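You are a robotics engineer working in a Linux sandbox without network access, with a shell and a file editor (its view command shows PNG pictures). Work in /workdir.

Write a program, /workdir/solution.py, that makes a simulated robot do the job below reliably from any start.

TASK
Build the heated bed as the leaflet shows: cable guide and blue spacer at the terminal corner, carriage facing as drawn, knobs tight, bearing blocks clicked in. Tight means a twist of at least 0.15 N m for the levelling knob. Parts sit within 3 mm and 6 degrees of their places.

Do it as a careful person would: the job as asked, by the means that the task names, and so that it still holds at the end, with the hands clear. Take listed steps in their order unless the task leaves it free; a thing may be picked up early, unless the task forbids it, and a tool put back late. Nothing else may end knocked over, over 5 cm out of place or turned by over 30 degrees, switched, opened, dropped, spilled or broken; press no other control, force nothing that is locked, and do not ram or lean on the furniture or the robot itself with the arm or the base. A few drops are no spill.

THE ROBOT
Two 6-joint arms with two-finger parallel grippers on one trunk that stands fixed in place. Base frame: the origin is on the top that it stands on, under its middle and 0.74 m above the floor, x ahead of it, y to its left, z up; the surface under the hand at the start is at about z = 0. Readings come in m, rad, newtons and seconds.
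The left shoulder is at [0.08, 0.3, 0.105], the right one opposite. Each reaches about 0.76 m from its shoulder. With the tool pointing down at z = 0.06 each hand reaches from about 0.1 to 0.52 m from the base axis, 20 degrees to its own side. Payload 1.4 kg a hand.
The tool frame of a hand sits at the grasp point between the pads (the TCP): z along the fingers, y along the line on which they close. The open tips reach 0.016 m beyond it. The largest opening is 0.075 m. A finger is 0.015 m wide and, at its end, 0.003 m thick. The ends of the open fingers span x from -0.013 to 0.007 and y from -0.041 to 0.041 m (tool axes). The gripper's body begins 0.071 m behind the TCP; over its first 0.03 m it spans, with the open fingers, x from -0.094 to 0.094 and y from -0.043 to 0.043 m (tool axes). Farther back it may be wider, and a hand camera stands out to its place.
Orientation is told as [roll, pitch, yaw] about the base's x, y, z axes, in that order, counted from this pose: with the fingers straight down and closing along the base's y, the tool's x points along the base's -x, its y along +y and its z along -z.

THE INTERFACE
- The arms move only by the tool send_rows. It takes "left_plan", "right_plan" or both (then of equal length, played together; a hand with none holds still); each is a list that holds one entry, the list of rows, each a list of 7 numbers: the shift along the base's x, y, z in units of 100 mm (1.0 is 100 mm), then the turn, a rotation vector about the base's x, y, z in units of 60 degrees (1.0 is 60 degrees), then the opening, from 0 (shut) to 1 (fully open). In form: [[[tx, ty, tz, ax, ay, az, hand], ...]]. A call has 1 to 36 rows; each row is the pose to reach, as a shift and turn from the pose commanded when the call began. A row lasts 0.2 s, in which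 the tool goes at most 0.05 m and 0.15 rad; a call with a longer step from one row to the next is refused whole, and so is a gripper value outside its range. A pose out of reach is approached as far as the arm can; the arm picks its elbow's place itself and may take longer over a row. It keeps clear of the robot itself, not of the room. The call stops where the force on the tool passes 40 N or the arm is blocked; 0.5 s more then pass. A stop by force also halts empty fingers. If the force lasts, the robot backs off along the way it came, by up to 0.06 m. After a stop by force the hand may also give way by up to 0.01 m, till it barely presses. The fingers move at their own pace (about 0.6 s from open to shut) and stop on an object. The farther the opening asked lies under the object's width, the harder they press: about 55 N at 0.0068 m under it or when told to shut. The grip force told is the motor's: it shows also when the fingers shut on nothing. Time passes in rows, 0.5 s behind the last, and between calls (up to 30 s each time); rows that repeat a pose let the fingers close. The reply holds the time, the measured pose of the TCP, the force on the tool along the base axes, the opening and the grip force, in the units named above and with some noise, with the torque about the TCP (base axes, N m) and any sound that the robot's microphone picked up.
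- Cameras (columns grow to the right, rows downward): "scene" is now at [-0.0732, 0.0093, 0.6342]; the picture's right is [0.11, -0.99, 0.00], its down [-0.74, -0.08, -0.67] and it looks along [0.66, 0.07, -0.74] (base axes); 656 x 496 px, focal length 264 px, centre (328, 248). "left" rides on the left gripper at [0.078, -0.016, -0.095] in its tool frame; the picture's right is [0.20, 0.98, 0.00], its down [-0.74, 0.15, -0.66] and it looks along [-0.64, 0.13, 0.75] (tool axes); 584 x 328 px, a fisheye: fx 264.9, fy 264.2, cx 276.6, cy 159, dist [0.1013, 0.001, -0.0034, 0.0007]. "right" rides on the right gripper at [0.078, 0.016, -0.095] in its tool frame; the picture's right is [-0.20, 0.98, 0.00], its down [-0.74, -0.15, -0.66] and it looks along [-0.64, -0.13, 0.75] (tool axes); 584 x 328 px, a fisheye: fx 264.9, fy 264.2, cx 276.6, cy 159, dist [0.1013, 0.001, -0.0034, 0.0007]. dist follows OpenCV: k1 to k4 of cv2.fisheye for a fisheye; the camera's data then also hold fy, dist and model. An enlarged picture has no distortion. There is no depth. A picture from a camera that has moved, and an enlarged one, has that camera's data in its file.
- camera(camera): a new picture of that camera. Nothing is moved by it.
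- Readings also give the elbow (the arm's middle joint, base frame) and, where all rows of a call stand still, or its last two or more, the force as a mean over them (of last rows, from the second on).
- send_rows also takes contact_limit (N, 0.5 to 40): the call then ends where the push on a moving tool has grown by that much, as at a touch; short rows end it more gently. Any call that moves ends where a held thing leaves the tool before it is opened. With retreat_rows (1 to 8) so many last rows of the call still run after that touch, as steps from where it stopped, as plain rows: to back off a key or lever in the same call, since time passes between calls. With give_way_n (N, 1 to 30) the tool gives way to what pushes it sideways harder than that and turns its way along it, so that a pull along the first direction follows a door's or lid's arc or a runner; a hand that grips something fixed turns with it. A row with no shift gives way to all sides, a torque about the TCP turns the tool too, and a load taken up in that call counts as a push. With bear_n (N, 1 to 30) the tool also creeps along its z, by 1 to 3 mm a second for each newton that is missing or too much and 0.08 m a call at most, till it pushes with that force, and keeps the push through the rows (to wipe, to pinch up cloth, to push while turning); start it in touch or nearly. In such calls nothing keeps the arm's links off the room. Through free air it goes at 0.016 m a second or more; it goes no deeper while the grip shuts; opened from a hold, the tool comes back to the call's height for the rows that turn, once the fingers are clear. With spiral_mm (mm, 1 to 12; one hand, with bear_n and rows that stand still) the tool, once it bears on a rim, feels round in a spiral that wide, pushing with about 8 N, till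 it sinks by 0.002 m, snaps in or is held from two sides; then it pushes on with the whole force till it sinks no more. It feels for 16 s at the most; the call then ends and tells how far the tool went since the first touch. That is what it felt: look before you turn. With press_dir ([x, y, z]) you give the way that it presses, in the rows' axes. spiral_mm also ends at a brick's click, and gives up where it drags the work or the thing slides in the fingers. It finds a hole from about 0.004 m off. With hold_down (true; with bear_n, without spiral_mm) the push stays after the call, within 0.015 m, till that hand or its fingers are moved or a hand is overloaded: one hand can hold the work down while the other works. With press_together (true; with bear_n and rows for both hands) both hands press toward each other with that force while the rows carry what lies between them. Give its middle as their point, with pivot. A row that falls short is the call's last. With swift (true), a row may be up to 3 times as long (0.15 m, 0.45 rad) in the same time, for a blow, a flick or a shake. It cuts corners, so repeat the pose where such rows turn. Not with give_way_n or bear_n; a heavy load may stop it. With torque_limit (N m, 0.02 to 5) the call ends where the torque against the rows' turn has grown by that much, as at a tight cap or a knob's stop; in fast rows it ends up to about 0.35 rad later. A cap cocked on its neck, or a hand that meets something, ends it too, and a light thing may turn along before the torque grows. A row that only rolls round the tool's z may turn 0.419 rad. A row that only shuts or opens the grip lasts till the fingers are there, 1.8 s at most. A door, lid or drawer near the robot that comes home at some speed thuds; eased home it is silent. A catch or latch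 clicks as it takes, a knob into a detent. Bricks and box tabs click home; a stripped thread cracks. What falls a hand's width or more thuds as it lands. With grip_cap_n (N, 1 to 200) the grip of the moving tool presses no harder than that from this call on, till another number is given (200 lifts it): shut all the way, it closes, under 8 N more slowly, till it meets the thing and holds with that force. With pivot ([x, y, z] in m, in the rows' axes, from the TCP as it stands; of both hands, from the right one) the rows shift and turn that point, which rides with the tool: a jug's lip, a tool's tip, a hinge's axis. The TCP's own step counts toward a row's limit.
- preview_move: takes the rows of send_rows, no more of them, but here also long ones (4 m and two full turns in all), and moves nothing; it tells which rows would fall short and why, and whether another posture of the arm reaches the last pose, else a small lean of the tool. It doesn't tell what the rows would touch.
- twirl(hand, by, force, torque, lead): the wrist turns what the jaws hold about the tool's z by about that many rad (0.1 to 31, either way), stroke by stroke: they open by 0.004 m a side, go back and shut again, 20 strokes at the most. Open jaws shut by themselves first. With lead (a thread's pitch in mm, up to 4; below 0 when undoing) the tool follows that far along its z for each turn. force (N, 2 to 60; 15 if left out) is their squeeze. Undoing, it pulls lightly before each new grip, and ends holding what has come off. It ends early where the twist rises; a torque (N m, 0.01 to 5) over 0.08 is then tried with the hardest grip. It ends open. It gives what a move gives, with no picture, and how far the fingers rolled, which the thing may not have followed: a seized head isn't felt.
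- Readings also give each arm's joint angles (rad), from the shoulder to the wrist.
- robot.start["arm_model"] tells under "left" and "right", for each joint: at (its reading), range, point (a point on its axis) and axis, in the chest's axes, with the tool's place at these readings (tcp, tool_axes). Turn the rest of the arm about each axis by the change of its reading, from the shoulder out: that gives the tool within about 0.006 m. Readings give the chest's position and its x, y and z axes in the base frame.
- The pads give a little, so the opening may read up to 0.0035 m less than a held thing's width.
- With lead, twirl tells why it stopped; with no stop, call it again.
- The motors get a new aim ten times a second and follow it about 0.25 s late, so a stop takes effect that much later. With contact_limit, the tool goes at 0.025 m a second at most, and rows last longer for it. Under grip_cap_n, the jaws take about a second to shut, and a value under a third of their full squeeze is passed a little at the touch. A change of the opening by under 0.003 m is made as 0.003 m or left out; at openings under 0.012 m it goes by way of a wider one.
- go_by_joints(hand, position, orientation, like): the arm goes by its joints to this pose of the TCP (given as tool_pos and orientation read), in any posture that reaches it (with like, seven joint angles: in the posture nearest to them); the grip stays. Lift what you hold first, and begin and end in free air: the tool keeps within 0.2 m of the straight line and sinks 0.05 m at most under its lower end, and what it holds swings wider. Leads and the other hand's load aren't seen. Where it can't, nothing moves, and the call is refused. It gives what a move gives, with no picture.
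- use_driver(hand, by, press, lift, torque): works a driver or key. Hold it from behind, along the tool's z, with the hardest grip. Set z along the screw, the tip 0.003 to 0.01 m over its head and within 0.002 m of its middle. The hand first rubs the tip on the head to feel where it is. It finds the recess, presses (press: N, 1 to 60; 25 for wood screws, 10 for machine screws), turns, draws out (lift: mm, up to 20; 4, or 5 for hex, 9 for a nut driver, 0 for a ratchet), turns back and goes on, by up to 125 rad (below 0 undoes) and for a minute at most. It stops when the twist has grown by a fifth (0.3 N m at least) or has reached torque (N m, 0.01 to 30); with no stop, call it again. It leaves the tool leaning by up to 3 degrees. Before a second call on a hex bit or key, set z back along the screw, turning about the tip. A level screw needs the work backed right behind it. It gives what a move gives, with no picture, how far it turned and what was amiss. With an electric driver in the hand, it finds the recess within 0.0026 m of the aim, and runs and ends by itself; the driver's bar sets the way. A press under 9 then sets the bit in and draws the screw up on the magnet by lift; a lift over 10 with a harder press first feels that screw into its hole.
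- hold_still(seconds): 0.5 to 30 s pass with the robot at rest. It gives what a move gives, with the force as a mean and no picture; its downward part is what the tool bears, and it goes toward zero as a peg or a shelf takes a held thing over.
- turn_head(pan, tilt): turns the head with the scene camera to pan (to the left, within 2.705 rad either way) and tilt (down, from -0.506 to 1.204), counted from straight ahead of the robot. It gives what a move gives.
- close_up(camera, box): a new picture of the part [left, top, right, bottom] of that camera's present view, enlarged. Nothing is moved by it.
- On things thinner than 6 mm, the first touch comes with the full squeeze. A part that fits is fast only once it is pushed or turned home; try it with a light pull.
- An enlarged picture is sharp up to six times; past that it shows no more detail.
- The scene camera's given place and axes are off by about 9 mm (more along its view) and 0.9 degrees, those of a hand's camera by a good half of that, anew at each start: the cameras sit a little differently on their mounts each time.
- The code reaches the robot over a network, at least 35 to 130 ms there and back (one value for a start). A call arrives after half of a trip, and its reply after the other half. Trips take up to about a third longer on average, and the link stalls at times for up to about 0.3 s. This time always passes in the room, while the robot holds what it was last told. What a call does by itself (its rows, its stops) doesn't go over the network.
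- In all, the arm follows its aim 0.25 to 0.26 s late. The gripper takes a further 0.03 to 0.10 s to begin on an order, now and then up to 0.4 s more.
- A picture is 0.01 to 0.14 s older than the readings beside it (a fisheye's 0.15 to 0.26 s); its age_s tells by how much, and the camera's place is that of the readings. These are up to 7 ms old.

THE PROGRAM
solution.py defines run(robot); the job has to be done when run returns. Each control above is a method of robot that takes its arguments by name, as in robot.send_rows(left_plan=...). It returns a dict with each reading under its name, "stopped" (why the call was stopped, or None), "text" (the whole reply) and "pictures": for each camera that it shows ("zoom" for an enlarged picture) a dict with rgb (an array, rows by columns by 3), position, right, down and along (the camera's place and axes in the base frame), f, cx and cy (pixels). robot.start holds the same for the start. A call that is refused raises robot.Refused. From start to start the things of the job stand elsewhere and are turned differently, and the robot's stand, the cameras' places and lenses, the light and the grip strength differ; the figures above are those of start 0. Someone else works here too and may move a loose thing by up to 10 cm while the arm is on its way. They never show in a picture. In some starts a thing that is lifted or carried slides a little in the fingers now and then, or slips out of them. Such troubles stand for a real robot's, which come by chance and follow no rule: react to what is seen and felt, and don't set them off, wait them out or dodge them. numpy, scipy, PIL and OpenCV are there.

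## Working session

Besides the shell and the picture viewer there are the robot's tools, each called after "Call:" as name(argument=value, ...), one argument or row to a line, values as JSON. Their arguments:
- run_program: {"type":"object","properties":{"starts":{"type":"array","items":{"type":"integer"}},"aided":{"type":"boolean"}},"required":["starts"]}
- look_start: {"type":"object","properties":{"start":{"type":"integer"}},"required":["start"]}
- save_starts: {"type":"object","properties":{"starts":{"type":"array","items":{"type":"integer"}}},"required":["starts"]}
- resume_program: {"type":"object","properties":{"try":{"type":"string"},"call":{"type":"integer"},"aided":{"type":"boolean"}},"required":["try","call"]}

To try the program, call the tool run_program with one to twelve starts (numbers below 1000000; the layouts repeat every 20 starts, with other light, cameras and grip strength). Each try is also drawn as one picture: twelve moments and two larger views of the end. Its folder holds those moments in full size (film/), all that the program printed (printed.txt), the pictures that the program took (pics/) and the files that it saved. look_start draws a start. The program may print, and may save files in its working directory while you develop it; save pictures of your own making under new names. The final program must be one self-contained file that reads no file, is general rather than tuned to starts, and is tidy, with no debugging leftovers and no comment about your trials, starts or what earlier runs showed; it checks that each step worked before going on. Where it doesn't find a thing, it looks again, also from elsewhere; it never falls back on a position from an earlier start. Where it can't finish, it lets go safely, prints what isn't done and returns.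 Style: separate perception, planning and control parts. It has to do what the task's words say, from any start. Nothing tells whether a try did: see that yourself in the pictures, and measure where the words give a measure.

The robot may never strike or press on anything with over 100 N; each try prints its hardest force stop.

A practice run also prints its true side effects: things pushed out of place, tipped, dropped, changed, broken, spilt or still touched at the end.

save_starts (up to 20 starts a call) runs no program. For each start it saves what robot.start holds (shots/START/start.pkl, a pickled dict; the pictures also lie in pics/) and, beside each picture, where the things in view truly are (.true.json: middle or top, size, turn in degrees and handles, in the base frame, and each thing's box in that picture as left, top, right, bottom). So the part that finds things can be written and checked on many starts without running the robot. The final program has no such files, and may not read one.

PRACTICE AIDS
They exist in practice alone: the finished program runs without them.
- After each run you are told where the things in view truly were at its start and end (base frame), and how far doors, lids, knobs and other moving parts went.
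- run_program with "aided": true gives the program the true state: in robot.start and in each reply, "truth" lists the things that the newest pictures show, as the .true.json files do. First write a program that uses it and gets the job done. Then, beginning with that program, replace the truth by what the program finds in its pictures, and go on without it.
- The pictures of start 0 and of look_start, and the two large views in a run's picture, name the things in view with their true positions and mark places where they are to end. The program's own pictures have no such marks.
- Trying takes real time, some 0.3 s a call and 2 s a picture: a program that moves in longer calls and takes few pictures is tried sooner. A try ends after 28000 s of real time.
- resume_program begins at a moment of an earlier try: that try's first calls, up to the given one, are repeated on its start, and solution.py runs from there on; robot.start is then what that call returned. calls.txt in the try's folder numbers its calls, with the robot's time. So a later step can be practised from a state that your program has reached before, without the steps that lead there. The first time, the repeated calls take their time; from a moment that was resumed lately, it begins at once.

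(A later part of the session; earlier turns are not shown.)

```bash
cd /workdir && cat src/50_plan.py
```

```text
class Cluster:
    """Solids packed for quick distance checks."""

    def __init__(self, solids):
        self.planes = np.vstack([solid.planes for solid in solids]).astype(np.float32)
        self.starts = np.cumsum([0] + [len(solid.planes) for solid in solids[:-1]])
        self.corners = np.vstack([solid.corners for solid in solids])
        ends = np.vstack([solid.corners[solid.seams] for solid in solids])
        self.points = np.vstack([self.corners] + [ends[:, 0] + share * (ends[:, 1] - ends[:, 0])
                                                  for share in (0.2, 0.4, 0.6, 0.8)])

    def distance(self, points):
        heights = self.planes[:, :3] @ points.T.astype(np.float32) + self.planes[:, 3:]
        return np.maximum.reduceat(heights, self.starts).min()

    def clearance(self, place, room):
        """A lower bound of the gap between these solids, at a pose, and those of the room."""
        return min(room.distance(apply(place, self.points)), self.distance(apply(invert(place), room.corners)))


@lru_cache(maxsize=None)
def hand_body(arm, opening):
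    return Cluster(fingers(opening) + arm.wrist)


def loaded_body(arm, opening, shape, in_tool):
    return Cluster(fingers(opening) + arm.wrist + placed(shape.rough, in_tool))


def slanted(length, width, yaws):
    """The width of a rectangle between fingers that close on it at each of the yaws."""
    return {yaw: length * abs(np.cos(yaw * DEG)) + width * abs(np.sin(yaw * DEG)) for yaw in yaws}


def spans(shape, yaws):
    """The openings (mm) in which a shape fits between fingers centred on its origin, at each of the yaws."""
    return {yaw: 2 * abs(apply(pose(yaw=-yaw * DEG), shape.corners)[:, 1]).max() / MM for yaw in yaws}


# How a shape is taken: where the fingertips come, the yaws of the tool with the width across (mm), the squeeze (N).
# The spare yaws grip higher up, and only serve to move a part to a better spot.  A part that yields is held too
# lightly, or too far from its hole, for the arm to feel that it has missed its stud.
Grip = namedtuple("Grip", "point widths spare squeeze yields", defaults=[False])
GRIPS = {
    GUIDE: Grip((0, 19.5, 5), {90: 18, -90: 18}, slanted(13, 18, range(-180, 180, 20)), 20, True),
    SHORT_SPACER: Grip((0, 0, 4), {0: 16}, {180: 16}, 4, True),
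    TALL_SPACER: Grip((0, 0, 5.5), {0: 16}, {180: 16}, 4, True),
    CARRIAGE: Grip((0, 0, 11), {90: 16, -90: 16}, {}, 50),
    KNOB: Grip((0, 0, 3.5), {0: 40}, {180: 40}, 25),
    BLOCK: Grip((0, 0, 11), {0: 32, 90: 22}, slanted(32, 22, range(-77, 78, 14)), 40),
}
GRIPS.update({shape: Grip((0, 0, shape.waist / MM - 6), spans(shape, (0, 180)),
                          spans(shape, [yaw for yaw in range(-165, 180, 15) if yaw]), 15) for shape in TIPPED_SHAPES})
TILTS = np.array([-35, -24, -12, 0, 8, 15, 22, 28, 35, 42, 50]) * DEG
# The tilts between which the gripper's slides and the camera keep clear of the table.
LOW_TILTS = (-35 * DEG, 45 * DEG)
TAKING_GAP, LEAVING_GAP = 14 * MM, 6 * MM
LOOK_HEIGHT, ENTRY_GAP = 40 * MM, 12 * MM
SWEEP_STEP, SWEEP_OPENING, MOST_ROLL = 7.5 * DEG, 54 * MM, 108 * DEG

Hold = namedtuple("Hold", "arm yaw tilt")
Stance = namedtuple("Stance", "merit hold place tool")
Leg = namedtuple("Leg", "part take leave slot")
Sweep = namedtuple("Sweep", "merit hold tools")


def is_spare(shape, hold):
    return hold.yaw in GRIPS[shape].spare


def grasp_offset(shape, hold):
    """The tool's pose in the frame of the part that it holds."""
    tip = (np.array(GRIPS[shape].point) + (5.5 * abs(np.sin(hold.tilt)) + 2.5 * is_spare(shape, hold)) * UP) * MM
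    return tool_pose(tip, hold.yaw * DEG, hold.tilt) @ pose([-0.5 * MM, 0, -FINGER_TIP])


def grip_width(shape, hold):
    return {**GRIPS[shape].widths, **GRIPS[shape].spare}[hold.yaw] * MM


def twins(shape, place):
    """The poses in which a shape looks the same as in this one."""
    return np.array([place @ pose(yaw=yaw) for yaw in np.arange(0, 2 * np.pi - 0.01, shape.period or 15 * DEG)])


class Planner:
    """Chooses hands, grasps and ways.

    permits(arm, joints) asks the robot whether it can take these postures;
    failed lists the stances in which something went wrong.
    """

    def __init__(self, bench, arms, permits):
        self.bench, self.arms, self.permits = bench, arms, permits
        self.failed = []

    def obstacles(self, *without):
        turrets = [solid for arm in self.arms for solid in placed(TURRET, arm.base @ pose(arm.foot))]
        return self.bench.solids(*without) + placed(MAST, self.arms[0].base) + turrets

    def room(self, *without, near=None):
        solids = self.obstacles(*without)
        if near is not None:
            solids.sort(key=lambda solid: solid.distance(near))
            solids = solids[:1] + [solid for solid in solids[1:] if solid.distance(near) < 0.17]
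        return Cluster(solids)

    def distrust(self, arm, tools):
        """How often something went wrong in poses like each of these."""
        return sum((np.linalg.norm(tools[:, :3, 3] - stance.tool[:3, 3], axis=1) < 0.02)
                   & (np.linalg.norm(tools[:, :3, :3] - stance.tool[:3, :3], axis=(1, 2)) < 0.3)
                   for stance in self.failed if stance.hold.arm is arm) + np.zeros(len(tools))

    def ease(self, shape, hold, places, rise):
        """The merit of having the part at each place in this hold, -inf where the arm can't lift it by rise."""
        tools = places @ grasp_offset(shape, hold)
        joints, room = hold.arm.solve(tools)
        room = np.minimum(room, hold.arm.solve(raised(tools, rise), joints)[1])
        merit = np.minimum(room, 0.3) / 0.3 - 0.2 * abs(joints[:, 5]) - 1.5 * abs(hold.tilt - 10 * DEG)
        merit -= 1.5 * is_spare(shape, hold) + self.distrust(hold.arm, tools)
        return np.where(room > JOINT_MARGIN, merit, -np.inf)

    def stances(self, shape, hold, places, gap, rise, room):
        """The best few ways to have the part at one of the places in this hold, the best first."""
        if ground_gap(places[0], pose(hold.arm.foot)) > 0.72:
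            return []
        merits = self.ease(shape, hold, places, rise)
        body, found = hand_body(hold.arm, grip_width(shape, hold) + gap), []
        behind_tips = body.corners[body.corners[:, 2] < 0]
        for index in np.argsort(-merits)[:np.isfinite(merits).sum()]:
            if len(found) >= 3 and found[2].merit >= merits[index]:
                break
            tool = places[index] @ grasp_offset(shape, hold)
            clearance = min(body.clearance(tool, room), body.clearance(raised(tool, rise), room),
                            apply(tool, behind_tips)[:, 2].min())
            if clearance > 1.5 * MM:
                found.append(Stance(merits[index] - 2 * ramp(clearance, 8 * MM, 0), hold, places[index], tool))
                found.sort(key=lambda stance: -stance.merit)
        return found

    def holds(self, shape, spare=False):
        yaws = GRIPS[shape].spare if spare else GRIPS[shape].widths
        return [Hold(arm, yaw, tilt) for arm in self.arms for yaw in yaws for tilt in TILTS]

    def takes(self, part, holds, places):
        """The ways to take a part in the holds, as one of the twins of its pose."""
        room = self.room(part, near=part.pose[:3, 3])
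        return [stance for hold in holds
                for stance in self.stances(part.shape, hold, places, TAKING_GAP, LOOK_HEIGHT / 2, room)]

    def mountings(self, slot, *moved):
        """The ways to have a part in its slot once some loose parts are moved, with the tool near upright if it can."""
        seat = self.bench.bed @ slot.seat
        room = self.room(slot, *moved, near=seat[:3, 3])
        stances = [stance for hold in self.holds(slot.shape) for stance in
                   self.stances(slot.shape, hold, twins(slot.shape, seat), LEAVING_GAP, slot.entry + ENTRY_GAP, room)]
        return [stance for stance in stances if abs(stance.hold.tilt) < 30 * DEG] or stances

    def rightings(self, part):
        """The ways to have a tipped part on a free spot, turned back so far that it settles on its next face."""
        stances, spots = [], self.free_spots(part)
        for hold in self.holds(part.shape):
            turn = hold.tilt - LOW_TILTS[0] if hold.yaw else LOW_TILTS[1] - hold.tilt
            if turn < 60 * DEG:
                continue
            back = turned([0, -turn, 0])
            back = raised(back, -apply(back, part.shape.corners)[:, 2].min())
            found = []
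            for spot in spots[np.linalg.norm(spots - hold.arm.foot, axis=1) < 0.5][:40:4]:
                places = np.array([pose(spot, yaw * DEG) @ back for yaw in range(0, 360, 30)])
                found += self.stances(part.shape, hold, places, TAKING_GAP, LOOK_HEIGHT, self.room(part, near=spot))[:1]
            stances += [stance._replace(merit=stance.merit + 4 * (turn - 80 * DEG)) for stance in found]
        return stances

    def way_to_body(self, point):
        """The level way from a point to the nearest of the turrets and the mast."""
        ways = (np.array([arm.foot for arm in self.arms] + [np.zeros(3)]) - point) * [1, 1, 0]
        return ways[np.argmin(np.linalg.norm(ways, axis=1))]

    def near_body(self, point, postures):
        return np.linalg.norm(self.way_to_body(point)) < 0.24 or abs(postures[:, 0]).max() > 70 * DEG

    def allowed(self, stance, verdicts):
        """Whether the robot's own guard lets the arm take a stance; it is only asked near the robot's body."""
        key = id(stance)
        if key not in verdicts:
            arm, tool = stance.hold.arm, stance.tool
            astray = pose(unit(self.way_to_body(tool[:3, 3])) * 4 * MM - 8 * MM * UP) @ tool
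            postures = arm.solve([raised(tool, LOOK_HEIGHT / 2), tool, astray])[0]
            verdicts[key] = not self.near_body(tool[:3, 3], postures) or self.permits(arm, postures)
        return verdicts[key]

    def first_allowed(self, choices):
        """Of (merit, stances, ...) tuples, the best one whose stances are all allowed."""
        verdicts = {}
        for choice in sorted(choices, key=lambda choice: -choice[0]):
            if len(verdicts) < 60 and all(self.allowed(stance, verdicts) for stance in choice[1]):
                return choice
        return None

    def leg(self, parts, slot):
        """The next move of one of the parts, if any: to the slot if one of them is upright, else onto its feet."""
        in_way = [part for part in parts if ground_gap(part.pose, self.bench.bed @ slot.seat) < 2 * part.shape.radius]
        parts = in_way[:1] or parts
        upright = [part for part in parts if part.shape is slot.shape]
        leg = upright and self.leg_to(upright, self.mountings(slot, *in_way[:1]), slot)
        for part in parts:
            if not leg and part not in upright:
                leg = self.leg_to([part], self.rightings(part), None)
        return leg or None

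    def leg_to(self, parts, leaves, slot):
        """A move of one of the parts to one of the stances, or else to a spot from which a hand can go on better."""
        def ways_to_take(spare):
            return [(part, take) for part in parts
                    for take in self.takes(part, self.holds(part.shape, spare), twins(part.shape, part.pose))]

        def direct(choices):
            best = self.first_allowed(choices)
            return best and Leg(best[2], *best[1], slot)

        best, takes = self.best_stance(leaves).merit, ways_to_take(False)
        choices = [(take.merit + 1.5 * leave.merit - ground_gap(take.place, leave.place), (take, leave), part)
                   for part, take in takes for leave in leaves if take.hold == leave.hold]
        return (direct([choice for choice in choices if choice[0] > -4.5 and choice[1][1].merit > best - 1.1])
                or self.relay(takes + ways_to_take(True), [leave for leave in leaves if best - 1 < leave.merit <= best])
                or direct(choices))

    def amended(self, leg):
        """The leg for where its part has turned out to lie, or None if its hold does not serve there."""
        places = twins(leg.part.shape, leg.part.pose)
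        nearest = np.argmin(np.linalg.norm(places - leg.take.place, axis=(1, 2)))
        for take in self.takes(leg.part, [leg.take.hold], places[[nearest]]):
            if take.merit > leg.take.merit - 1 and self.allowed(take, {}):
                return leg._replace(take=take)
        return None

    def best_stance(self, stances):
        best = self.first_allowed([(stance.merit, [stance]) for stance in stances])
        if not best:
            raise Trouble("no hand reaches the part's place")
        return best[1][0]

    def free_spots(self, part):
        """Places on the table with room for the part: the nearest first, but those by the mast last."""
        solids = self.obstacles(part)
        spots = np.array([(x, y, 2 * MM) for x in np.arange(0.11, 0.5, 0.025) for y in np.arange(-0.45, 0.53, 0.025)])
        gaps = np.min([solid.distance(spots + height * UP) for solid in solids for height in (0, 0.02)], axis=0)
        spots = spots[gaps > part.shape.radius + (8 * MM if part.shape is CARRIAGE else 22 * MM)] * [1, 1, 0]
        by_mast = np.linalg.norm(spots, axis=1) < 0.19
        return spots[np.argsort(np.linalg.norm(spots - part.pose[:3, 3], axis=1) + by_mast)]

    def relay(self, takes, leaves):
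        """A move to a free spot, at which one of the holds that serve the slot can take the part again."""
        choices = []
        leaves = sorted(leaves, key=lambda leave: -leave.merit)
        onwards = {leave.hold[:2]: leave for leave in reversed(leaves)}
        for arm in self.arms:
            first = self.first_allowed([(take.merit - ground_gap(take.place, leaves[0].place), [take], part)
                                        for part, take in takes if take.hold.arm is arm])
            if first:
                choices += [choice for onward in onwards.values()
                            for choice in self.relay_spots(first[2], first[1][0], onward)]
        best = self.first_allowed(choices)
        return best and Leg(best[2], best[3], best[1][0], None)

    def relay_spots(self, part, take, onward):
        shape, spots = part.shape, self.free_spots(part)
        for hold in (take.hold, onward.hold):
            spots = spots[np.linalg.norm(spots - hold.arm.foot, axis=1) < 0.52]
        choices = []
        for spot in spots[:60:2]:
            places = np.array([pose(spot - apply(pose(yaw=yaw), shape.centre) * [1, 1, 0], yaw)
                               for yaw in np.arange(0, 360, 30) * DEG])
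            merits, again = (self.ease(shape, stance.hold, places, LOOK_HEIGHT) for stance in (take, onward))
            turns = round(shape.period / (30 * DEG)) or 1
            merits += np.tile(again.reshape(-1, turns).max(0), 12 // turns)
            if np.isfinite(merits.max()):
                place, room = places[merits.argmax()], self.room(part, near=spot)
                pair = (self.stances(shape, take.hold, place[None], TAKING_GAP, LOOK_HEIGHT, room)[:1]
                        + self.stances(shape, onward.hold, twins(shape, place), TAKING_GAP, LOOK_HEIGHT, room)[:1])
                if len(pair) == 2:
                    way = ground_gap(part.pose, place) + ground_gap(place, onward.place)
                    choices.append((sum(stance.merit for stance in (take, onward, *pair)) - 2 * way, pair, part, take))
            if len(choices) >= 8:
                break
        return choices

    def spot_for(self, part, take):
        """A stance in which a hand can set the part that it has taken on the table."""
        best = self.first_allowed(self.relay_spots(part, take, take))
        if not best:
            raise Trouble(f"no room to put the {part.shape.name} down")
        return best[1][0]

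    def sweeps(self, place, hold, room):
        """The longest clockwise turn that a hand can give a knob, and its middle part."""
        tools = np.array([pose(yaw=-yaw) for yaw in np.arange(0, 2 * np.pi - 0.01, SWEEP_STEP)])
        tools = raised(tools @ grasp_offset(KNOB, hold), MM)
        joints, slack = hold.arm.solve(pose(place) @ tools)
        body, runs = hand_body(hold.arm, SWEEP_OPENING), [[]]
        free = (slack > JOINT_MARGIN) & (abs(joints[:, 5]) < MOST_ROLL)
        for index in np.roll(np.arange(len(tools)), -np.argmin(free)):
            if free[index] and body.clearance(pose(place) @ tools[index], room) > 2.5 * MM:
                runs[-1].append(index)
            else:
                runs.append([])
        run = max(runs, key=len)
        return [Sweep(len(part) * SWEEP_STEP - 2 * np.ptp(joints[part, 1:3], axis=0).sum()
                      - self.distrust(hold.arm, pose(place) @ tools[part[:1]])[0], hold, tools[part])
                for part in (run, run[len(run) // 5:-(len(run) // 5)]) if len(part) > 6]

    def sweep(self, slot, place):
        """How to turn the knob of a slot: tool poses about it, far apart in yaw but close in the heavy joints."""
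        room = self.room(slot, near=place)
        choices = [sweep for hold in self.holds(KNOB) if -15 * DEG < hold.tilt < 45 * DEG
                   for sweep in self.sweeps(place, hold, room)]
        for sweep in sorted(choices, key=lambda sweep: -sweep.merit):
            postures = sweep.hold.arm.solve(pose(place) @ sweep.tools)[0]
            if not self.near_body(place, postures) or self.permits(sweep.hold.arm, postures[::2]):
                return sweep
        raise Trouble(f"no hand has room to turn the {slot.name}")

    @staticmethod
    def lofted(arm, joints, body, height, radius=np.inf):
        """A posture near this one in which the hand is at least that high and at most that far out."""
        tool = arm.true_tool(joints)
        out = (tool[:3, 3] - arm.foot) * [1, 1, 0]
        changes = sorted(product((0, 0.12, 0.25, 0.4), (0, 0.03, 0.07, 0.12, -0.04)),
                         key=lambda change: change[0] / 4 + abs(change[1]))
        tools = [advanced(tool, np.r_[-unit(out) * max(back, np.linalg.norm(out) - radius),
                                      lean * np.cross(unit(out), UP)]) for lean, back in changes]
        tools = [raised(tool, max(0, height - apply(tool, body.corners)[:, 2].min())) for tool in tools]
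        postures, room = arm.solve(tools, joints)
        return postures[np.argmax(room > 0.03)] if room.max() > 0.03 else joints

    def ways(self, arm, start, goal, body):
        """Ways between two postures: first the low and direct ones, then ones by way of a random posture."""
        lofted = partial(self.lofted, arm, body=body)
        for radius, height in product((np.inf, 0.42, 0.28), (0.034, 0.046, 0.06, 0.08, 0.11)):
            ends = [lofted(joints, height=height, radius=radius) for joints in (start, goal)]
            yield [lofted(start, height=height), *ends, lofted(goal, height=height), goal]
        random = np.random.default_rng(0)
        for _ in range(60):
            ends = [lofted(joints, height=random.uniform(0.045, 0.11)) for joints in (start, goal)]
            via = ends[0] + (ends[1] - ends[0]) * random.uniform(-0.2, 1.2, 6)
            via = np.clip(via + random.normal(0, [0.1, 0.2, 0.2, 0.1, 0, 0.4]), *(arm.limits + [0.1, -0.1]).T)
            yield [ends[0], lofted(via, height=0.06, radius=0.48), ends[1], goal]

    def route(self, arm, start, goal, body, without=None):
        """Waypoints of a way through free air, as low and as direct as the things around allow."""
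        room = self.room(without)

        def clearance(joints):
            tool = arm.true_tool(joints)
            return min(body.clearance(tool, room), apply(tool, body.corners)[:, 2].min())

        wanted = min(14 * MM, clearance(start) - MM, clearance(goal) - MM)
        best = (-np.inf, None)
        for tried, path in enumerate(self.ways(arm, start, goal, body)):
            path = [b for a, b in zip([start] + path, path) if abs(b - a).max() > 1e-3] or [goal]
            gap = np.inf
            for a, b in zip([start] + path, path):
                for joints in np.linspace(a, b, 2 + int((abs(b - a) * [8, 6, 5, 3, 3, 2]).sum() * 2))[1:]:
                    gap = min(gap, clearance(joints)) if gap > best[0] else gap
            best = max(best, (gap, path), key=lambda entry: entry[0])
            if best[0] >= (wanted if tried < 14 else min(wanted, 8 * MM)):
                break
        if best[0] < min(wanted, 2 * MM):
            raise Trouble("no clear way for the hand")
        return best[1]
```

```bash
cd /workdir && awk 'NR>=1880 && NR<=1990' runs/056_start209/log.txt | cut -c1-200 | grep -v "^  fit t[0-9]"
```

```text
  fit bearing block ['d592'] [626.7 -124.3 -0.0 | 60.0 0.0] -> [626.7 -124.3 0.0 | 60.0 0.0] 0.00 0 [4. 4. 2.]
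  fit bearing block ['d593'] [626.7 -124.3 -0.0 | 90.0 0.0] -> [626.7 -124.3 0.0 | 90.0 0.0] 0.00 0 [4. 4. 2.]
  fit bearing block ['d594'] [626.7 -124.3 -0.0 | 120.0 0.0] -> [626.7 -124.3 0.0 | 120.0 0.0] 0.00 0 [4. 4. 2.]
  fit bearing block ['d595'] [626.7 -124.3 -0.0 | 150.0 0.0] -> [626.7 -124.3 0.0 | 150.0 0.0] 0.00 0 [4. 4. 2.]
  fit bearing block ['d596'] [626.7 -124.3 0.0 | 0.0 0.0] -> [626.7 -124.3 0.0 | 0.0 0.0] 0.00 0 [5. 5. 6.]
  fit bearing block ['d597'] [626.7 -124.3 -0.0 | 0.0 0.0] -> [626.7 -124.3 0.0 | 0.0 0.0] 0.00 0 [5. 5. 6.]
TROUBLE install the bearing block is not seen where it was 
CHECKPOINT trouble 1513 calls 1513 time 1601.90 real 2479
   .1514 t1603.6 r n1 lag[-0.  -0.3  0.4 -0.2 -0.1  0.4] at[ 485.2 -166.9   79.6] y17.4 F[-5.  -1.1 -1.6] w5.9/0 Tz0.02   
   .1515 t1604.4 r n1 lag[ 0.  -0.3  0.5 -0.3 -0.1  0.5] at[ 485.2 -166.9   79.7] y17.4 F[-4.5 -1.3 -2.1] w12.1/0 Tz0.03   
  parts d598 []
   .1517 t1609.0 r n18 lag[-0.9 -1.   0.7 -0.5 -0.   0.3] at[ 137.4 -507.6  150.7] y-70.1 F[ 3.2 -1.8  1.4] w12.1/0 Tz-0.07   
  tile d599 []
  tile d600 [('be', '[622.4 -128.0 0.0 | 0.0 0.0]')]
  tile d601 []
  tile d602 []
  tile d603 []
leg bearing block 3 right 63 50.00 [622.4 -128.0 0.0 | 0.0 0.0] relay [485.0 -150.0 0.0 | -60.0 0.0] -2.59 -1.59
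   .1525 t1626.5 r n22 lag[ 0.1 -0.6  2.5 -2.  -0.6  0.2] at[ 619.5 -139.6   81. ] y63.2 F[1.2 0.3 1.3] w48.0/0 Tz-0.07   
   .1526 t1627.5 r n2 lag[ 0.  -2.6  2.1 -1.5  0.1  0.8] at[ 616.6 -140.3   61.6] y62.9 F[ 4.2  0.1 -1.2] w48.0/0 Tz0.06   
  parts d604 [('be', '[627.9 -123.7 -0.0 | 15.0 0.0]')]
  fit bearing block ['d605'] [627.9 -123.7 -0.0 | 15.0 0.0] -> [623.3 -129.8 2.8 | 4.6 0.6] 0.81 181 [0.05 0.07 0.04]
  fit bearing block ['d606'] [627.9 -123.7 -0.0 | 45.0 0.0] -> [623.3 -129.7 2.8 | 4.6 0.6] 0.80 179 [0.05 0.07 0.04]
  fit bearing block ['d607'] [627.9 -123.7 -0.0 | 75.0 0.0] -> [625.8 -126.8 -0.9 | 80.8 0.5] 0.41 90 [0.13 0.08 0.1 ]
  fit bearing block ['d608'] [627.9 -123.7 -0.0 | 105.0 0.0] -> [626.9 -126.3 4.3 | 94.6 0.7] 0.49 109 [0.07 0.06 0.06]
  fit bearing block ['d609'] [627.9 -123.7 -0.0 | 135.0 0.0] -> [621.9 -127.7 3.2 | 139.1 0.2] 0.07 17 [0.09 0.39 0.15]
  fit bearing block ['d610'] [627.9 -123.7 -0.0 | 165.0 0.0] -> [623.3 -129.8 2.8 | -175.4 0.6] 0.81 182 [0.05 0.07 0.04]
  fit bearing block ['d611'] [623.3 -129.8 2.8 | -175.4 0.6] -> [623.2 -129.8 2.9 | -175.5 0.6] 0.81 181 [0.05 0.08 0.04]
  fit bearing block ['d612'] [627.9 -123.7 -0.0 | 15.0 0.0] -> [623.2 -129.8 2.9 | 4.5 0.6] 0.81 181 [0.05 0.07 0.04]
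  fit bearing block ['d613'] [627.3 -124.1 -0.0 | 15.0 0.0] -> [623.3 -129.8 2.8 | 4.6 0.6] 0.81 181 [0.05 0.07 0.04]
  fit bearing block ['d614'] [627.3 -124.1 -0.0 | 45.0 0.0] -> [623.3 -129.8 2.8 | 4.6 0.6] 0.80 180 [0.05 0.07 0.04]
  fit bearing block ['d615'] [627.3 -124.1 -0.0 | 75.0 0.0] -> [625.7 -126.9 -0.8 | 80.5 0.5] 0.41 89 [0.13 0.08 0.1 ]
  fit bearing block ['d616'] [627.3 -124.1 -0.0 | 105.0 0.0] -> [626.9 -126.3 4.3 | 94.5 0.7] 0.49 108 [0.07 0.06 0.06]
  fit bearing block ['d617'] [627.3 -124.1 -0.0 | 135.0 0.0] -> [622.8 -125.5 1.5 | 134.6 0.3] 0.17 36 [0.1  0.46 0.23]
  fit bearing block ['d618'] [627.3 -124.1 -0.0 | 165.0 0.0] -> [623.2 -129.8 2.8 | -175.4 0.6] 0.81 182 [0.05 0.07 0.04]
  fit bearing block ['d619'] [623.2 -129.8 2.8 | -175.4 0.6] -> [623.2 -129.8 2.9 | -175.5 0.6] 0.81 181 [0.05 0.07 0.04]
  fit bearing block ['d620'] [627.3 -124.1 -0.0 | 15.0 0.0] -> [623.2 -129.8 2.9 | 4.5 0.6] 0.81 181 [0.05 0.07 0.04]
leg bearing block 3 right 49 50.00 [623.3 -129.8 -0.0 | -175.4 0.0] relay [485.0 -150.0 0.0 | -60.0 0.0] -3.45 -1.63
   .1530 t1641.3 r n3 lag[ 0.3 -2.   0.9 -1.   0.3  1.2] at[ 614.7 -143.1   76.6] y53.5 F[ 4.3  0.2 -1.3] w52.1/0 Tz0.06   
   .1531 t1642.3 r n2 lag[ 0.2 -1.2  0.7 -0.7 -0.4  1. ] at[ 616.2 -141.3   72.5] y53.5 F[5.9 0.2 0.8] w52.1/0 Tz-0.04   
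  parts d633 [('be', '[626.7 -125.4 -0.0 | 15.0 0.0]')]
  fit bearing block ['d634'] [626.7 -125.4 -0.0 | 15.0 0.0] -> [622.8 -129.3 2.3 | 4.7 0.6] 0.85 186 [0.05 0.05 0.04]
  fit bearing block ['d635'] [626.7 -125.4 -0.0 | 45.0 0.0] -> [615.0 -138.7 8.6 | 44.4 0.5] 0.35 77 [0.1  0.16 0.07]
  fit bearing block ['d636'] [626.7 -125.4 -0.0 | 75.0 0.0] -> [622.3 -129.7 1.6 | 71.7 0.5] 0.40 88 [0.12 0.07 0.08]
  fit bearing block ['d637'] [626.7 -125.4 -0.0 | 105.0 0.0] -> [621.9 -131.6 7.5 | 94.7 0.5] 0.43 95 [0.12 0.12 0.13]
  fit bearing block ['d638'] [626.7 -125.4 -0.0 | 135.0 0.0] -> [619.8 -127.4 2.8 | 134.5 0.2] 0.08 19 [0.07 0.34 0.15]
  fit bearing block ['d639'] [626.7 -125.4 -0.0 | 165.0 0.0] -> [622.8 -129.3 2.3 | -175.4 0.6] 0.85 186 [0.05 0.05 0.04]
  fit bearing block ['d640'] [622.8 -129.3 2.3 | 4.7 0.6] -> [622.8 -129.3 2.3 | 4.4 0.7] 0.84 185 [0.05 0.05 0.04]
  fit bearing block ['d641'] [626.7 -125.4 -0.0 | 15.0 0.0] -> [622.8 -129.3 2.3 | 4.4 0.7] 0.84 185 [0.05 0.05 0.04]
  fit bearing block ['d642'] [626.6 -125.6 -0.0 | 15.0 0.0] -> [622.8 -129.3 2.3 | 4.7 0.6] 0.85 186 [0.05 0.05 0.04]
  fit bearing block ['d643'] [626.6 -125.6 -0.0 | 45.0 0.0] -> [615.0 -138.7 8.6 | 44.2 0.5] 0.35 77 [0.11 0.16 0.07]
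  fit bearing block ['d644'] [626.6 -125.6 -0.0 | 75.0 0.0] -> [622.3 -129.7 1.6 | 71.6 0.5] 0.40 87 [0.12 0.07 0.08]
  fit bearing block ['d645'] [626.6 -125.6 -0.0 | 105.0 0.0] -> [621.9 -131.6 7.4 | 94.7 0.5] 0.43 95 [0.12 0.12 0.12]
  fit bearing block ['d646'] [626.6 -125.6 -0.0 | 135.0 0.0] -> [620.0 -127.2 2.7 | 134.7 0.1] 0.08 19 [0.08 0.57 0.27]
  fit bearing block ['d647'] [626.6 -125.6 -0.0 | 165.0 0.0] -> [622.8 -129.3 2.3 | -175.4 0.6] 0.85 186 [0.05 0.05 0.04]
  fit bearing block ['d648'] [622.8 -129.3 2.3 | 4.7 0.6] -> [622.8 -129.3 2.3 | 4.4 0.7] 0.84 185 [0.05 0.05 0.04]
  fit bearing block ['d649'] [626.6 -125.6 -0.0 | 15.0 0.0] -> [622.8 -129.3 2.3 | 4.4 0.7] 0.84 185 [0.05 0.05 0.04]
   .1535 t1645.8 r n1 lag[0.1 1.  0.2 0.2 0.2 0.8] at[ 617.5 -140.5   58. ] y53.4 F[4.2 0.8 2.4] w52.1/0 Tz0.06   
   .1536 t1646.6 r n1 lag[ 0.2  0.6 -0.6  0.4  0.2  0.4] at[ 613.8 -140.9   54.1] y53.5 F[-6.6 -0.7 -0.1] w52.1/0 Tz0.02   
   .1537 t1647.5 r n1 lag[ 0.1  0.4  0.8 -0.7  0.1  0.7] at[ 617.  -139.    54.7] y53.5 F[ 1.9 -0.7  1.7] w52.1/0 Tz0.05   
   .1538 t1648.3 r n1 lag[ 0.2  0.5 -0.1 -0.1 -0.5  0.2] at[ 615.1 -138.6   45.2] y53.7 F[ 4.7 -0.3  1.5] w52.1/0 Tz-0.06   
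   .1539 t1649.1 r n1 lag[ 0.2  0.8  0.5 -0.4  0.5  0.3] at[ 616.7 -138.5   42.1] y53.8 F[-0.1  0.5  1.7] w52.1/0 Tz0.01   
   .1540 t1649.9 r n1 lag[ 0.2  0.6  0.9 -1.   0.4  1.1] at[ 615.8 -138.8   36. ] y53.8 F[ 1.4 -0.1  1.1] w52.1/0 Tz0.04   
   .1541 t1650.7 r n1 lag[ 0.2  0.7  0.9 -1.   0.5  1.1] at[ 615.6 -138.9   34.1] y53.8 F[-1.1 -0.6  2.5] w52.1/0 Tz0.09   
   .1542 t1651.5 r n1 lag[ 0.2  0.6  1.1 -1.2  0.3  1.1] at[ 616.1 -139.4   32.4] y53.6 F[-0.2 -0.4  1. ] w52.1/0 Tz0.05   
   .1543 t1652.3 r n1 lag[ 0.1  0.4  0.9 -1.  -0.5  1. ] at[ 614.9 -138.    28.5] y53.8 F[-4.3 -1.2  1. ] w52.1/0 Tz-0.02   
   .1544 t1653.2 r n1 lag[-0.4 -1.7  0.3 -1.2  0.1  0.5] at[ 618.6 -139.5   35.1] y53.6 F[ 6.1  1.3 -1.2] w52.1/0 Tz0.09   
   .1545 t1654.0 r n1 lag[ 0.1  0.   0.9 -0.7 -0.6  0.8] at[ 618.7 -139.    35.7] y53.5 F[7.2 0.8 0.7] w52.1/0 Tz-0.01   
   .1546 t1655.0 r n1 lag[ 0.1  0.1  0.3  0.5 -0.4  0.1] at[ 613.9 -139.3   29.5] y53.6 F[-4.1 -0.3  1.1] w52.1/0 Tz-0.01   
  fit bearing block ['d662'] [622.8 -129.3 2.3 | 4.7 0.0] -> [623.2 -128.4 1.8 | 5.3 0.8] 0.91 209 [0.07 0.06 0.02]
   .1549 t1657.7 r n1 lag[ 0.2  0.   0.7 -0.5 -0.4  0.5] at[ 612.  -139.6   29. ] y53.8 F[-1.8 -0.5  0.5] w0.0/17 Tz0.00 {'grip_cap_n': 40}  
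TROUBLE install the fingers did not close on the bearing block 
CHECKPOINT trouble 1549 calls 1549 time 1657.70 real 2534
   .1550 t1658.5 r n1 lag[ 0.  -0.9  0.4 -0.6 -0.2  0.6] at[ 611.8 -140.6   30.4] y53.8 F[-7.3  0.3 -1.3] w0.0/18 Tz-0.01   
   .1551 t1659.5 r n1 lag[-0.  -0.9  0.5 -0.6 -0.2  0.6] at[ 611.9 -140.5   30.7] y53.8 F[-0.8 -0.4 -1.4] w5.9/0 Tz-0.04   
   .1552 t1660.6 r n2 lag[-0.1 -1.9  0.5 -0.2 -0.2  0.6] at[ 612.6 -140.1   73.8] y53.8 F[-2.8  0.2 -2.3] w5.9/0 Tz0.02   
  parts d663 [('be', '[641.4 -111.6 -0.0 | 0.0 0.0]')]
   .1555 t1666.2 r n22 lag[-0.7 -1.2  0.9  0.6  0.6  0.3] at[ 137.3 -506.9  150.7] y-70.4 F[ 2.5 -3.3  1.8] w5.9/0 Tz0.03   
bed d664 [378.2 47.1 0.1 | -82.3 0.0] 0.96
  tile d665 []
  tile d666 [('be', '[635.8 -117.3 0.0 | 0.0 0.0]')]
  tile d667 []
  tile d668 []
  tile d669 []
   .1564 t1681.6 r n20 lag[ 0.   0.4 -0.1 -0.6 -0.4  0.5] at[ 479.1 -167.7   82.2] y18.1 F[-10.9  -5.   -3.7] w5.9/0 Tz-0.02   
  parts d670 []
  fit bearing block ['d671'] [635.8 -117.3 0.0 | 0.0 0.0] -> [635.8 -117.3 0.0 | 0.0 0.0] 0.00 0 [4. 4. 2.]
```

```bash
cd /workdir && cat src/60_hand.py && cat src/40_arm.py
```

```text
# ----------------------------------------------------------------------------
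# Control
# ----------------------------------------------------------------------------

FULL_OPENING = 75 * MM
ROW_SHIFT, ROW_TURN, MOST_ROWS = 40 * MM, 0.142, 36
TOUCH = 5.5
WIDE_VIEW = [70, 0, 490, 260]
# Half the backlash of each joint; the weight of the arm holds the second and third to one side.
PLAY = np.array([0.17, 0, 0, 0.08, 0.13, 0.15]) * DEG
# How far each motor trails its command through friction, and how much more for each metre of reach.
DRAG, DRAG_BY_REACH = np.array([[0.26, 0.27, 0.48, 0.58, 0.55, 0.38], [0, 1.25, 0, 0, 0, 0]]) * DEG


def read_pose(reading, side):
    rotation = Rotation.from_euler("xyz", reading[side + "_orientation"]).as_matrix()
    return pose(reading[side + "_tool_pos"], rotation=rotation @ FINGERS_DOWN)


class Hand:
    """One arm with its gripper and camera, commanded in calibrated coordinates.

    Three sets of angles are kept: the aim that the motors were given, the motors
    as they read, and the joints, which follow the motors with some backlash.
    """

    def __init__(self, robot, side):
        self.robot, self.side = robot, side
        self.lens = {key: value for key, value in robot.start["pictures"][side].items() if key != "rgb"}
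        mount = invert(read_pose(robot.start, side)) @ camera_pose(self.lens)
        self.arm = Arm(robot.start["arm_model"][side], np.array(robot.start["chest position"]), mount)
        self.gains = white_balance(robot.start["pictures"][side]["rgb"][:120, 150:420])
        self.opening, self.load, self.parked, self.snaps = FULL_OPENING, None, False, 0
        self.joints, self.sag = self.arm.home, np.zeros(6)
        self.note(robot.start)
        self.aim = self.motors

    def note(self, reply):
        """Takes in the readings of a reply."""
        self.reply = reply  #dbg
        self.snaps += "snap" in str(reply.get("heard"))
        self.width = reply[self.side + "_gripper_width"]
        self.force = np.array(reply[self.side + "_contact_force"])
        self.twist = reply[self.side + "_ft_torque"][2]
        self.motors = np.array(reply[self.side + "_joint angles"])[JOINTS]
        self.sharpen(read_pose(reply, self.side))

    def sharpen(self, read_tool):
        """Refines the motors' rounded readings by the tool's read pose."""
        tool = self.arm.true_tool(self.motors) @ invert(self.arm.read_tool(self.motors)) @ read_tool
        self.motors = self.arm.solve(tool, self.motors)[0][0]
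        self.joints = np.clip(self.joints, self.motors - PLAY, self.motors + PLAY)

    @property
    def tool(self):
        return self.arm.true_tool(self.joints)

    @property
    def camera(self):
        return self.tool @ self.arm.mount

    @property
    def tips(self):
        return apply(self.tool, FINGER_TIP * UP)

    def holds(self):
        """Whether the fingers are still on their load."""
        return bool(self.load) and self.width > 0.5 * self.load.width and self.opening == 0

    def own_solids(self):
        """The fingers in the camera's frame."""
        return placed(fingers(self.width), invert(self.arm.mount))

    def picture(self, points=None):
        """The wide view, or a close-up of points on the bench, taken while the arm is at rest."""
        view = WIDE_VIEW if points is None else fisheye_box(self.lens, apply(invert(self.camera), points))
        for _ in range(3):
            before = self.tool
            picture = Picture(self.robot.close_up(camera=self.side, box=view)["pictures"]["zoom"], self.gains)
            self.sharpen(picture.read_pose @ invert(self.arm.read_mount))
            if np.linalg.norm(difference(self.tool, before)[:3]) < 0.4 * MM:
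                break
        return picture

    def rows(self, aims):
        """The plan for a list of aims; its turns run on past half a turn without a jump."""
        start, rows, last = self.arm.read_tool(self.aim), [], np.zeros(3)
        for tool in self.arm.read_tool(np.array(aims)):
            shift, turn = np.split(difference(tool, start), 2)
            last = min(turn, turn - 2 * np.pi * unit(turn), key=lambda other: np.linalg.norm(other - last))
            rows.append(np.r_[shift / 0.1, last / (60 * DEG), self.opening / FULL_OPENING].tolist())
        return {self.side + "_plan": [rows]}

    def send(self, aims, **options):
        """Sends one row for each aim; returns why the call was stopped, if it was."""
        try:
            reply = self.robot.send_rows(**self.rows(aims), **options)
        except self.robot.Refused as refusal:
            raise Trouble(f"the {self.side} hand's move was refused: {refusal}") from refusal
        self.note(reply)
        behind = difference(self.arm.read_tool(aims[-1]), self.arm.read_tool(self.motors))
        # Far behind its aim with nothing in the way, the arm has given that aim up.
        given_up = np.linalg.norm(behind * np.repeat([1, 0.2], 3)) > 0.12 and np.linalg.norm(self.force) < 14
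        short = given_up or "out of reach" in reply["text"]
        stopped = reply["stopped"] or ("the arm fell short" if short else None)
        self.aim = self.motors if stopped else aims[-1]
        trace(self, aims, options)  #dbg
        return stopped

    def permits(self, postures):
        """Whether the robot would let the arm go through these postures."""
        ahead = np.r_[postures[0][0], self.arm.home[1:5], postures[0][5]]
        try:
            text = self.robot.preview_move(**self.rows([*np.linspace(self.aim, ahead, 4)[1:], *postures]))["text"]
        except self.robot.Refused:
            return False
        short = re.search(r"fall short: row ([\d, ]+)", text)
        log("      preview", pstr(self.arm.true_tool(postures[-1])), text[:150])  #dbg
        return not short or max(map(int, re.findall(r"\d+", short[1]))) <= 3

    def drag(self, joints):
        return DRAG + DRAG_BY_REACH * ground_gap(self.arm.read_tool(joints), pose(self.arm.foot))

    def next_aim(self, aim, joints, target):
        """The aim that takes the joints on to a target.

        It leads each joint by its backlash and friction.  On a short way, where
        that lead is already there, the joint sticks and is pushed harder.
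        """
        way, band = target - joints, PLAY + self.drag(target)
        sense, short = np.sign(way) * (abs(way) > 0.03 * DEG), abs(way).max() < 2.5 * DEG
        led = target + self.sag + sense * band * np.where(abs(way) < 0.5 * DEG, 0.8, 1)
        pushed = aim + 0.65 * way
        if short:
            return np.where(sense * (led - pushed) > 0, led, pushed)
        return np.where(sense, led, np.clip(pushed, led - band, led + band))

    def line(self, start, end, pace):
        """The aims, one for each row, on the way from one aim to another."""
        probe = self.arm.read_tool(np.linspace(start, end, 9))
        steps = np.array([difference(b, a) for a, b in zip(probe, probe[1:])])
        longest = np.maximum(np.linalg.norm(steps[:, :3], axis=1) / ROW_SHIFT,
                             np.linalg.norm(steps[:, 3:], axis=1) / ROW_TURN).max()
        return list(np.linspace(start, end, 2 + int(8 * longest / pace))[1:])

    def follow(self, path, hold=0, pace=1.0, **options):
        """Moves along rows of joint angles; returns why it was stopped, if it was."""
        aims = [self.aim]
        for joints, target in zip([self.joints, *path], path):
            aims += self.line(aims[-1], self.next_aim(aims[-1], joints, target), pace)
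        aims += aims[-1:] * hold
        for first in range(1, len(aims), MOST_ROWS):
            stopped = self.send(aims[first:first + MOST_ROWS], **options)
            if stopped:
                return stopped
        self.sag += 0.5 * (abs(target - joints) > 2 * DEG) * (target - self.joints)
        return None

    def move(self, path, **options):
        """Moves along rows of joint angles, where nothing should be met."""
        stopped = self.follow(path, **options)
        if stopped:
            raise Trouble(f"the {self.side} hand was stopped: {stopped}")

    def shift(self, change, **options):
        """Moves the tool by a shift and a turn."""
        count = 1 + int(np.linalg.norm(change[:3]) / (25 * MM))
        tools = [advanced(self.tool, change * share) for share in np.arange(1, count + 1) / count]
        self.move(self.arm.postures(tools, self.joints), **options)

    def go(self, goal, **options):
        """Moves straight to a pose near by."""
        self.shift(difference(goal, self.tool), **options)

    def rise(self, height):
        """Lifts the fingertips straight up by most of the height; far out, the tool leans outward for it."""
        axis, tips = np.cross(unit((self.tool[:3, 3] - self.arm.foot) * [1, 1, 0]), UP), pose(FINGER_TIP * UP)
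        goals = np.array([advanced(self.tool @ tips, np.r_[share * height * UP, lean * DEG * axis]) @ invert(tips)
                          for share in (1, 0.7) for lean in (0, 2, 4, 7, 10, 15, 20, -5, -10)])
        room = self.arm.solve(goals, self.joints)[1]
        goal = goals[np.argmax(room >= min(0.04, room.max()))]
        for _ in range(3):
            if difference(goal, self.tool)[2] > 4 * MM:
                self.go(goal)

    def centre(self, goal, tolerance, calls, points=FINGER_TIP * UP, slack=np.inf):
        """Brings points of the tool over their goals, and to within slack of their height; returns whether they are."""
        for call in range(calls + 1):
            miss = difference(goal, self.tool)
            aside = np.linalg.norm((apply(goal, points) - apply(self.tool, points))[..., :2], axis=-1).max()
            if abs(miss[2]) < slack or miss[2] < 0 and self.force[2] > TOUCH:
                miss[2] = 0
            if aside < tolerance and not miss[2] or call == calls:
                return aside < tolerance and not miss[2]
            self.shift(miss)

    def lower(self, goal, step, push=TOUCH, play=0.0):
        """Sinks in steps to the goal, keeping over it within play; returns False if it meets something first."""
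        for _ in range(40):
            miss = difference(goal, self.tool)
            if miss[2] > -0.7 * MM:
                return True
            if self.force[2] > push:
                break
            aside = miss[:2] - unit(miss[:2]) * min(play, np.linalg.norm(miss[:2]))
            self.shift(np.r_[aside, max(-step, min(miss[2], -1.5 * MM)), miss[3:]])
        return False

    def press(self, goal, push):
        """Presses down harder and harder, keeping the goal's bearing; returns whether something snapped in."""
        before = self.snaps
        for _ in range(30):
            miss = difference(goal, self.tool)
            aside = miss[:2] - unit(miss[:2]) * min(MM, np.linalg.norm(miss[:2]))
            target = advanced(self.tool, np.r_[aside, -6 * MM, miss[3:]])
            stopped = self.send([self.aim + self.arm.postures(target, self.joints)[0] - self.joints])
            if stopped or self.snaps > before or self.force[2] > push:
                break
        self.relax()
        return self.snaps > before

    def relax(self):
        """Aims the motors at where they are, so that the tool presses on nothing."""
        self.send(self.line(self.aim, self.motors + self.sag, 0.6))

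    def grip(self, opening, **options):
        """Sets the fingers' opening and waits for them."""
        self.opening = float(np.clip(opening, 0, FULL_OPENING))
        self.send([self.aim], **options)


class Head:
    """The scene camera; its error on the mount is taken from a sight of the bed."""

    def __init__(self, robot):
        self.robot, self.error, self.gains = robot, np.eye(4), None

    def turn(self, pan, tilt):
        self.robot.turn_head(pan=float(pan), tilt=float(tilt))

    def wide(self):
        data = self.robot.camera(camera="scene")["pictures"]["scene"]
        if self.gains is None:
            plain = Picture(data, np.ones(3))
            cells = apply(invert(plain.read_pose), bench_grid())
            self.gains = white_balance(plain.colours(plain.pixels(cells))[plain.shows(cells)])
        return Picture(data, self.gains)

    def zoom(self, wide, middle, times):
        """A close-up around a pixel of the wide picture."""
        half = wide.size / times / 2
        middle = np.clip(middle, half, wide.size - half)
        view = [int(value) for value in np.r_[middle - half, middle + half]]
        return Picture(self.robot.close_up(camera="scene", box=view)["pictures"]["zoom"], self.gains)

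    def camera(self, picture):
        return picture.read_pose @ self.error


# ----------------------------------------------------------------------------
# Planning
# ----------------------------------------------------------------------------

JOINTS = [0, 1, 3, 4, 5, 6]
FINGERS_DOWN = np.diag([-1.0, 1.0, -1.0])
JOINT_MARGIN = 0.07
# A nearly straight elbow makes the arm swing, so it counts as near its limit: bends and the room that they count as.
ELBOW_BENDS, ELBOW_ROOMS = (0, 0.45, 0.8, 1.2, 3), (-1, 0, JOINT_MARGIN, 0.3, 2)


def tool_pose(position, yaw, tilt):
    """The fingers point down and lean by tilt toward the heading yaw; they close across it."""
    return pose(position, yaw) @ turned([0, -tilt, 0]) @ pose(rotation=FINGERS_DOWN)


def tool_yaw(tool):
    return np.arctan2(-tool[..., 0, 1], tool[..., 1, 1])


class Arm:
    """The kinematics of one arm, as it reads and as it truly is.

    The true tool is the read one with an offset on each joint and on the arm's
    base; the camera has an offset on its mount.  All are found by calibrate.
    """

    SPREADS = np.repeat([0.05, 5 * MM, 0.007, 20 * MM, 0.01], [6, 3, 3, 3, 3])

    def __init__(self, model, chest, mount):
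        self.home, self.limits = np.array(model["at"])[JOINTS], np.array(model["range"])[JOINTS]
        self.points = np.array(model["point"])[JOINTS] + chest
        self.axes = unit(np.array(model["axis"])[JOINTS])
        self.tool = pose(np.array(model["tcp"]) + chest, rotation=np.array(model["tool_axes"]).T)
        self.tool[:3, :3] = Rotation.from_matrix(self.tool[:3, :3]).as_matrix()
        self.foot = self.points[0] * [1, 1, 0]
        self.read_mount, self.wrist = mount, WRIST + [CAMERA_CASE.moved(mount)]
        self.set_errors(np.zeros(18))

    def set_errors(self, errors):
        self.errors = errors
        self.offsets, self.base = errors[:6], motion(errors[12:])
        self.mount = self.read_mount @ motion(errors[6:12])

    def links(self, joints):
        """How each link has moved from its home, for rows of joint angles."""
        moves, current = [], np.eye(4)
        for point, axis, angle in zip(self.points, self.axes, np.moveaxis(joints - self.home, -1, 0)):
            cross = np.cross(np.eye(3), axis)
            angle = np.asarray(angle)[..., None, None]
            turn = np.eye(3) + np.sin(angle) * cross + (1 - np.cos(angle)) * (cross @ cross)
            step = np.zeros(turn.shape[:-2] + (4, 4))
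            step[..., :3, :3], step[..., :3, 3], step[..., 3, 3] = turn, point - turn @ point, 1
            current = current @ step
            moves.append(current)
        return np.stack(moves, -3)

    def read_tool(self, joints):
        return self.links(joints)[..., -1, :, :] @ self.tool

    def true_tool(self, joints):
        return self.base @ self.read_tool(joints + self.offsets)

    def solve(self, tools, seed=None):
        """The readings that bring the true tool to each pose, and how far they stay inside their ranges."""
        goals = invert(self.base) @ np.reshape(tools, (-1, 4, 4))
        if seed is None:
            joints = np.tile(self.home, (len(goals), 1))
            away = goals[:, :3, 3] - self.foot
            swing, sense = np.arctan2(away[:, 1], away[:, 0]), np.sign(self.axes[0, 2])
            joints[:, 0], joints[:, 5] = sense * swing, sense * wrap(swing - tool_yaw(goals))
        else:
            joints = np.broadcast_to(seed + self.offsets, (len(goals), 6)).copy()
        for _ in range(25):
            moves = self.links(joints)
            tool = moves[:, -1] @ self.tool
            miss = np.c_[goals[:, :3, 3] - tool[:, :3, 3], 0.2 * rotation_vector(goals @ tool.transpose(0, 2, 1))]
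            if abs(miss).max() < 1e-6:
                break
            axes = np.einsum("nkij,kj->nki", moves[..., :3, :3], self.axes)
            points = np.einsum("nkij,kj->nki", moves[..., :3, :3], self.points) + moves[..., :3, 3]
            columns = np.concatenate([np.cross(axes, tool[:, None, :3, 3] - points), 0.2 * axes], -1)
            step = np.linalg.solve(columns @ columns.transpose(0, 2, 1) + 1e-5 * np.eye(6), columns @ miss[..., None])
            joints += step[..., 0] / np.maximum(1, abs(step).max(1) / 0.4)
        middles = self.limits.mean(1)
        joints = middles + wrap(joints - self.offsets - middles)
        room = np.minimum(joints - self.limits[:, 0], self.limits[:, 1] - joints)
        room[:, 2] = np.minimum(room[:, 2], np.interp(joints[:, 2], ELBOW_BENDS, ELBOW_ROOMS))
        return joints, np.where(np.linalg.norm(miss, axis=1) < 0.2 * MM, room.min(1), -1.0)

    def postures(self, tools, seed=None):
        """The readings for poses that have to be in reach."""
        joints, room = self.solve(tools, seed)
        if room.min() < 0:
            raise Trouble("a pose is out of the arm's reach")
        return joints

    def calibrate(self, views):
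        """Fits the errors to views, each of joint readings and the camera's true pose."""
        joints, cameras = (np.array(column) for column in zip(*views))

        def misfit(scaled):
            self.set_errors(scaled * self.SPREADS)
            gaps = invert(self.true_tool(joints) @ self.mount) @ cameras
            return np.c_[gaps[:, :3, 3] / (0.7 * MM), rotation_vector(gaps) / (0.2 * DEG)]

        def residuals(scaled):
            values = misfit(scaled).ravel()
            return np.r_[values / (1 + (values / 2) ** 2) ** 0.25, scaled]

        return np.linalg.norm(misfit(least_squares(residuals, self.errors / self.SPREADS).x), axis=1)
```

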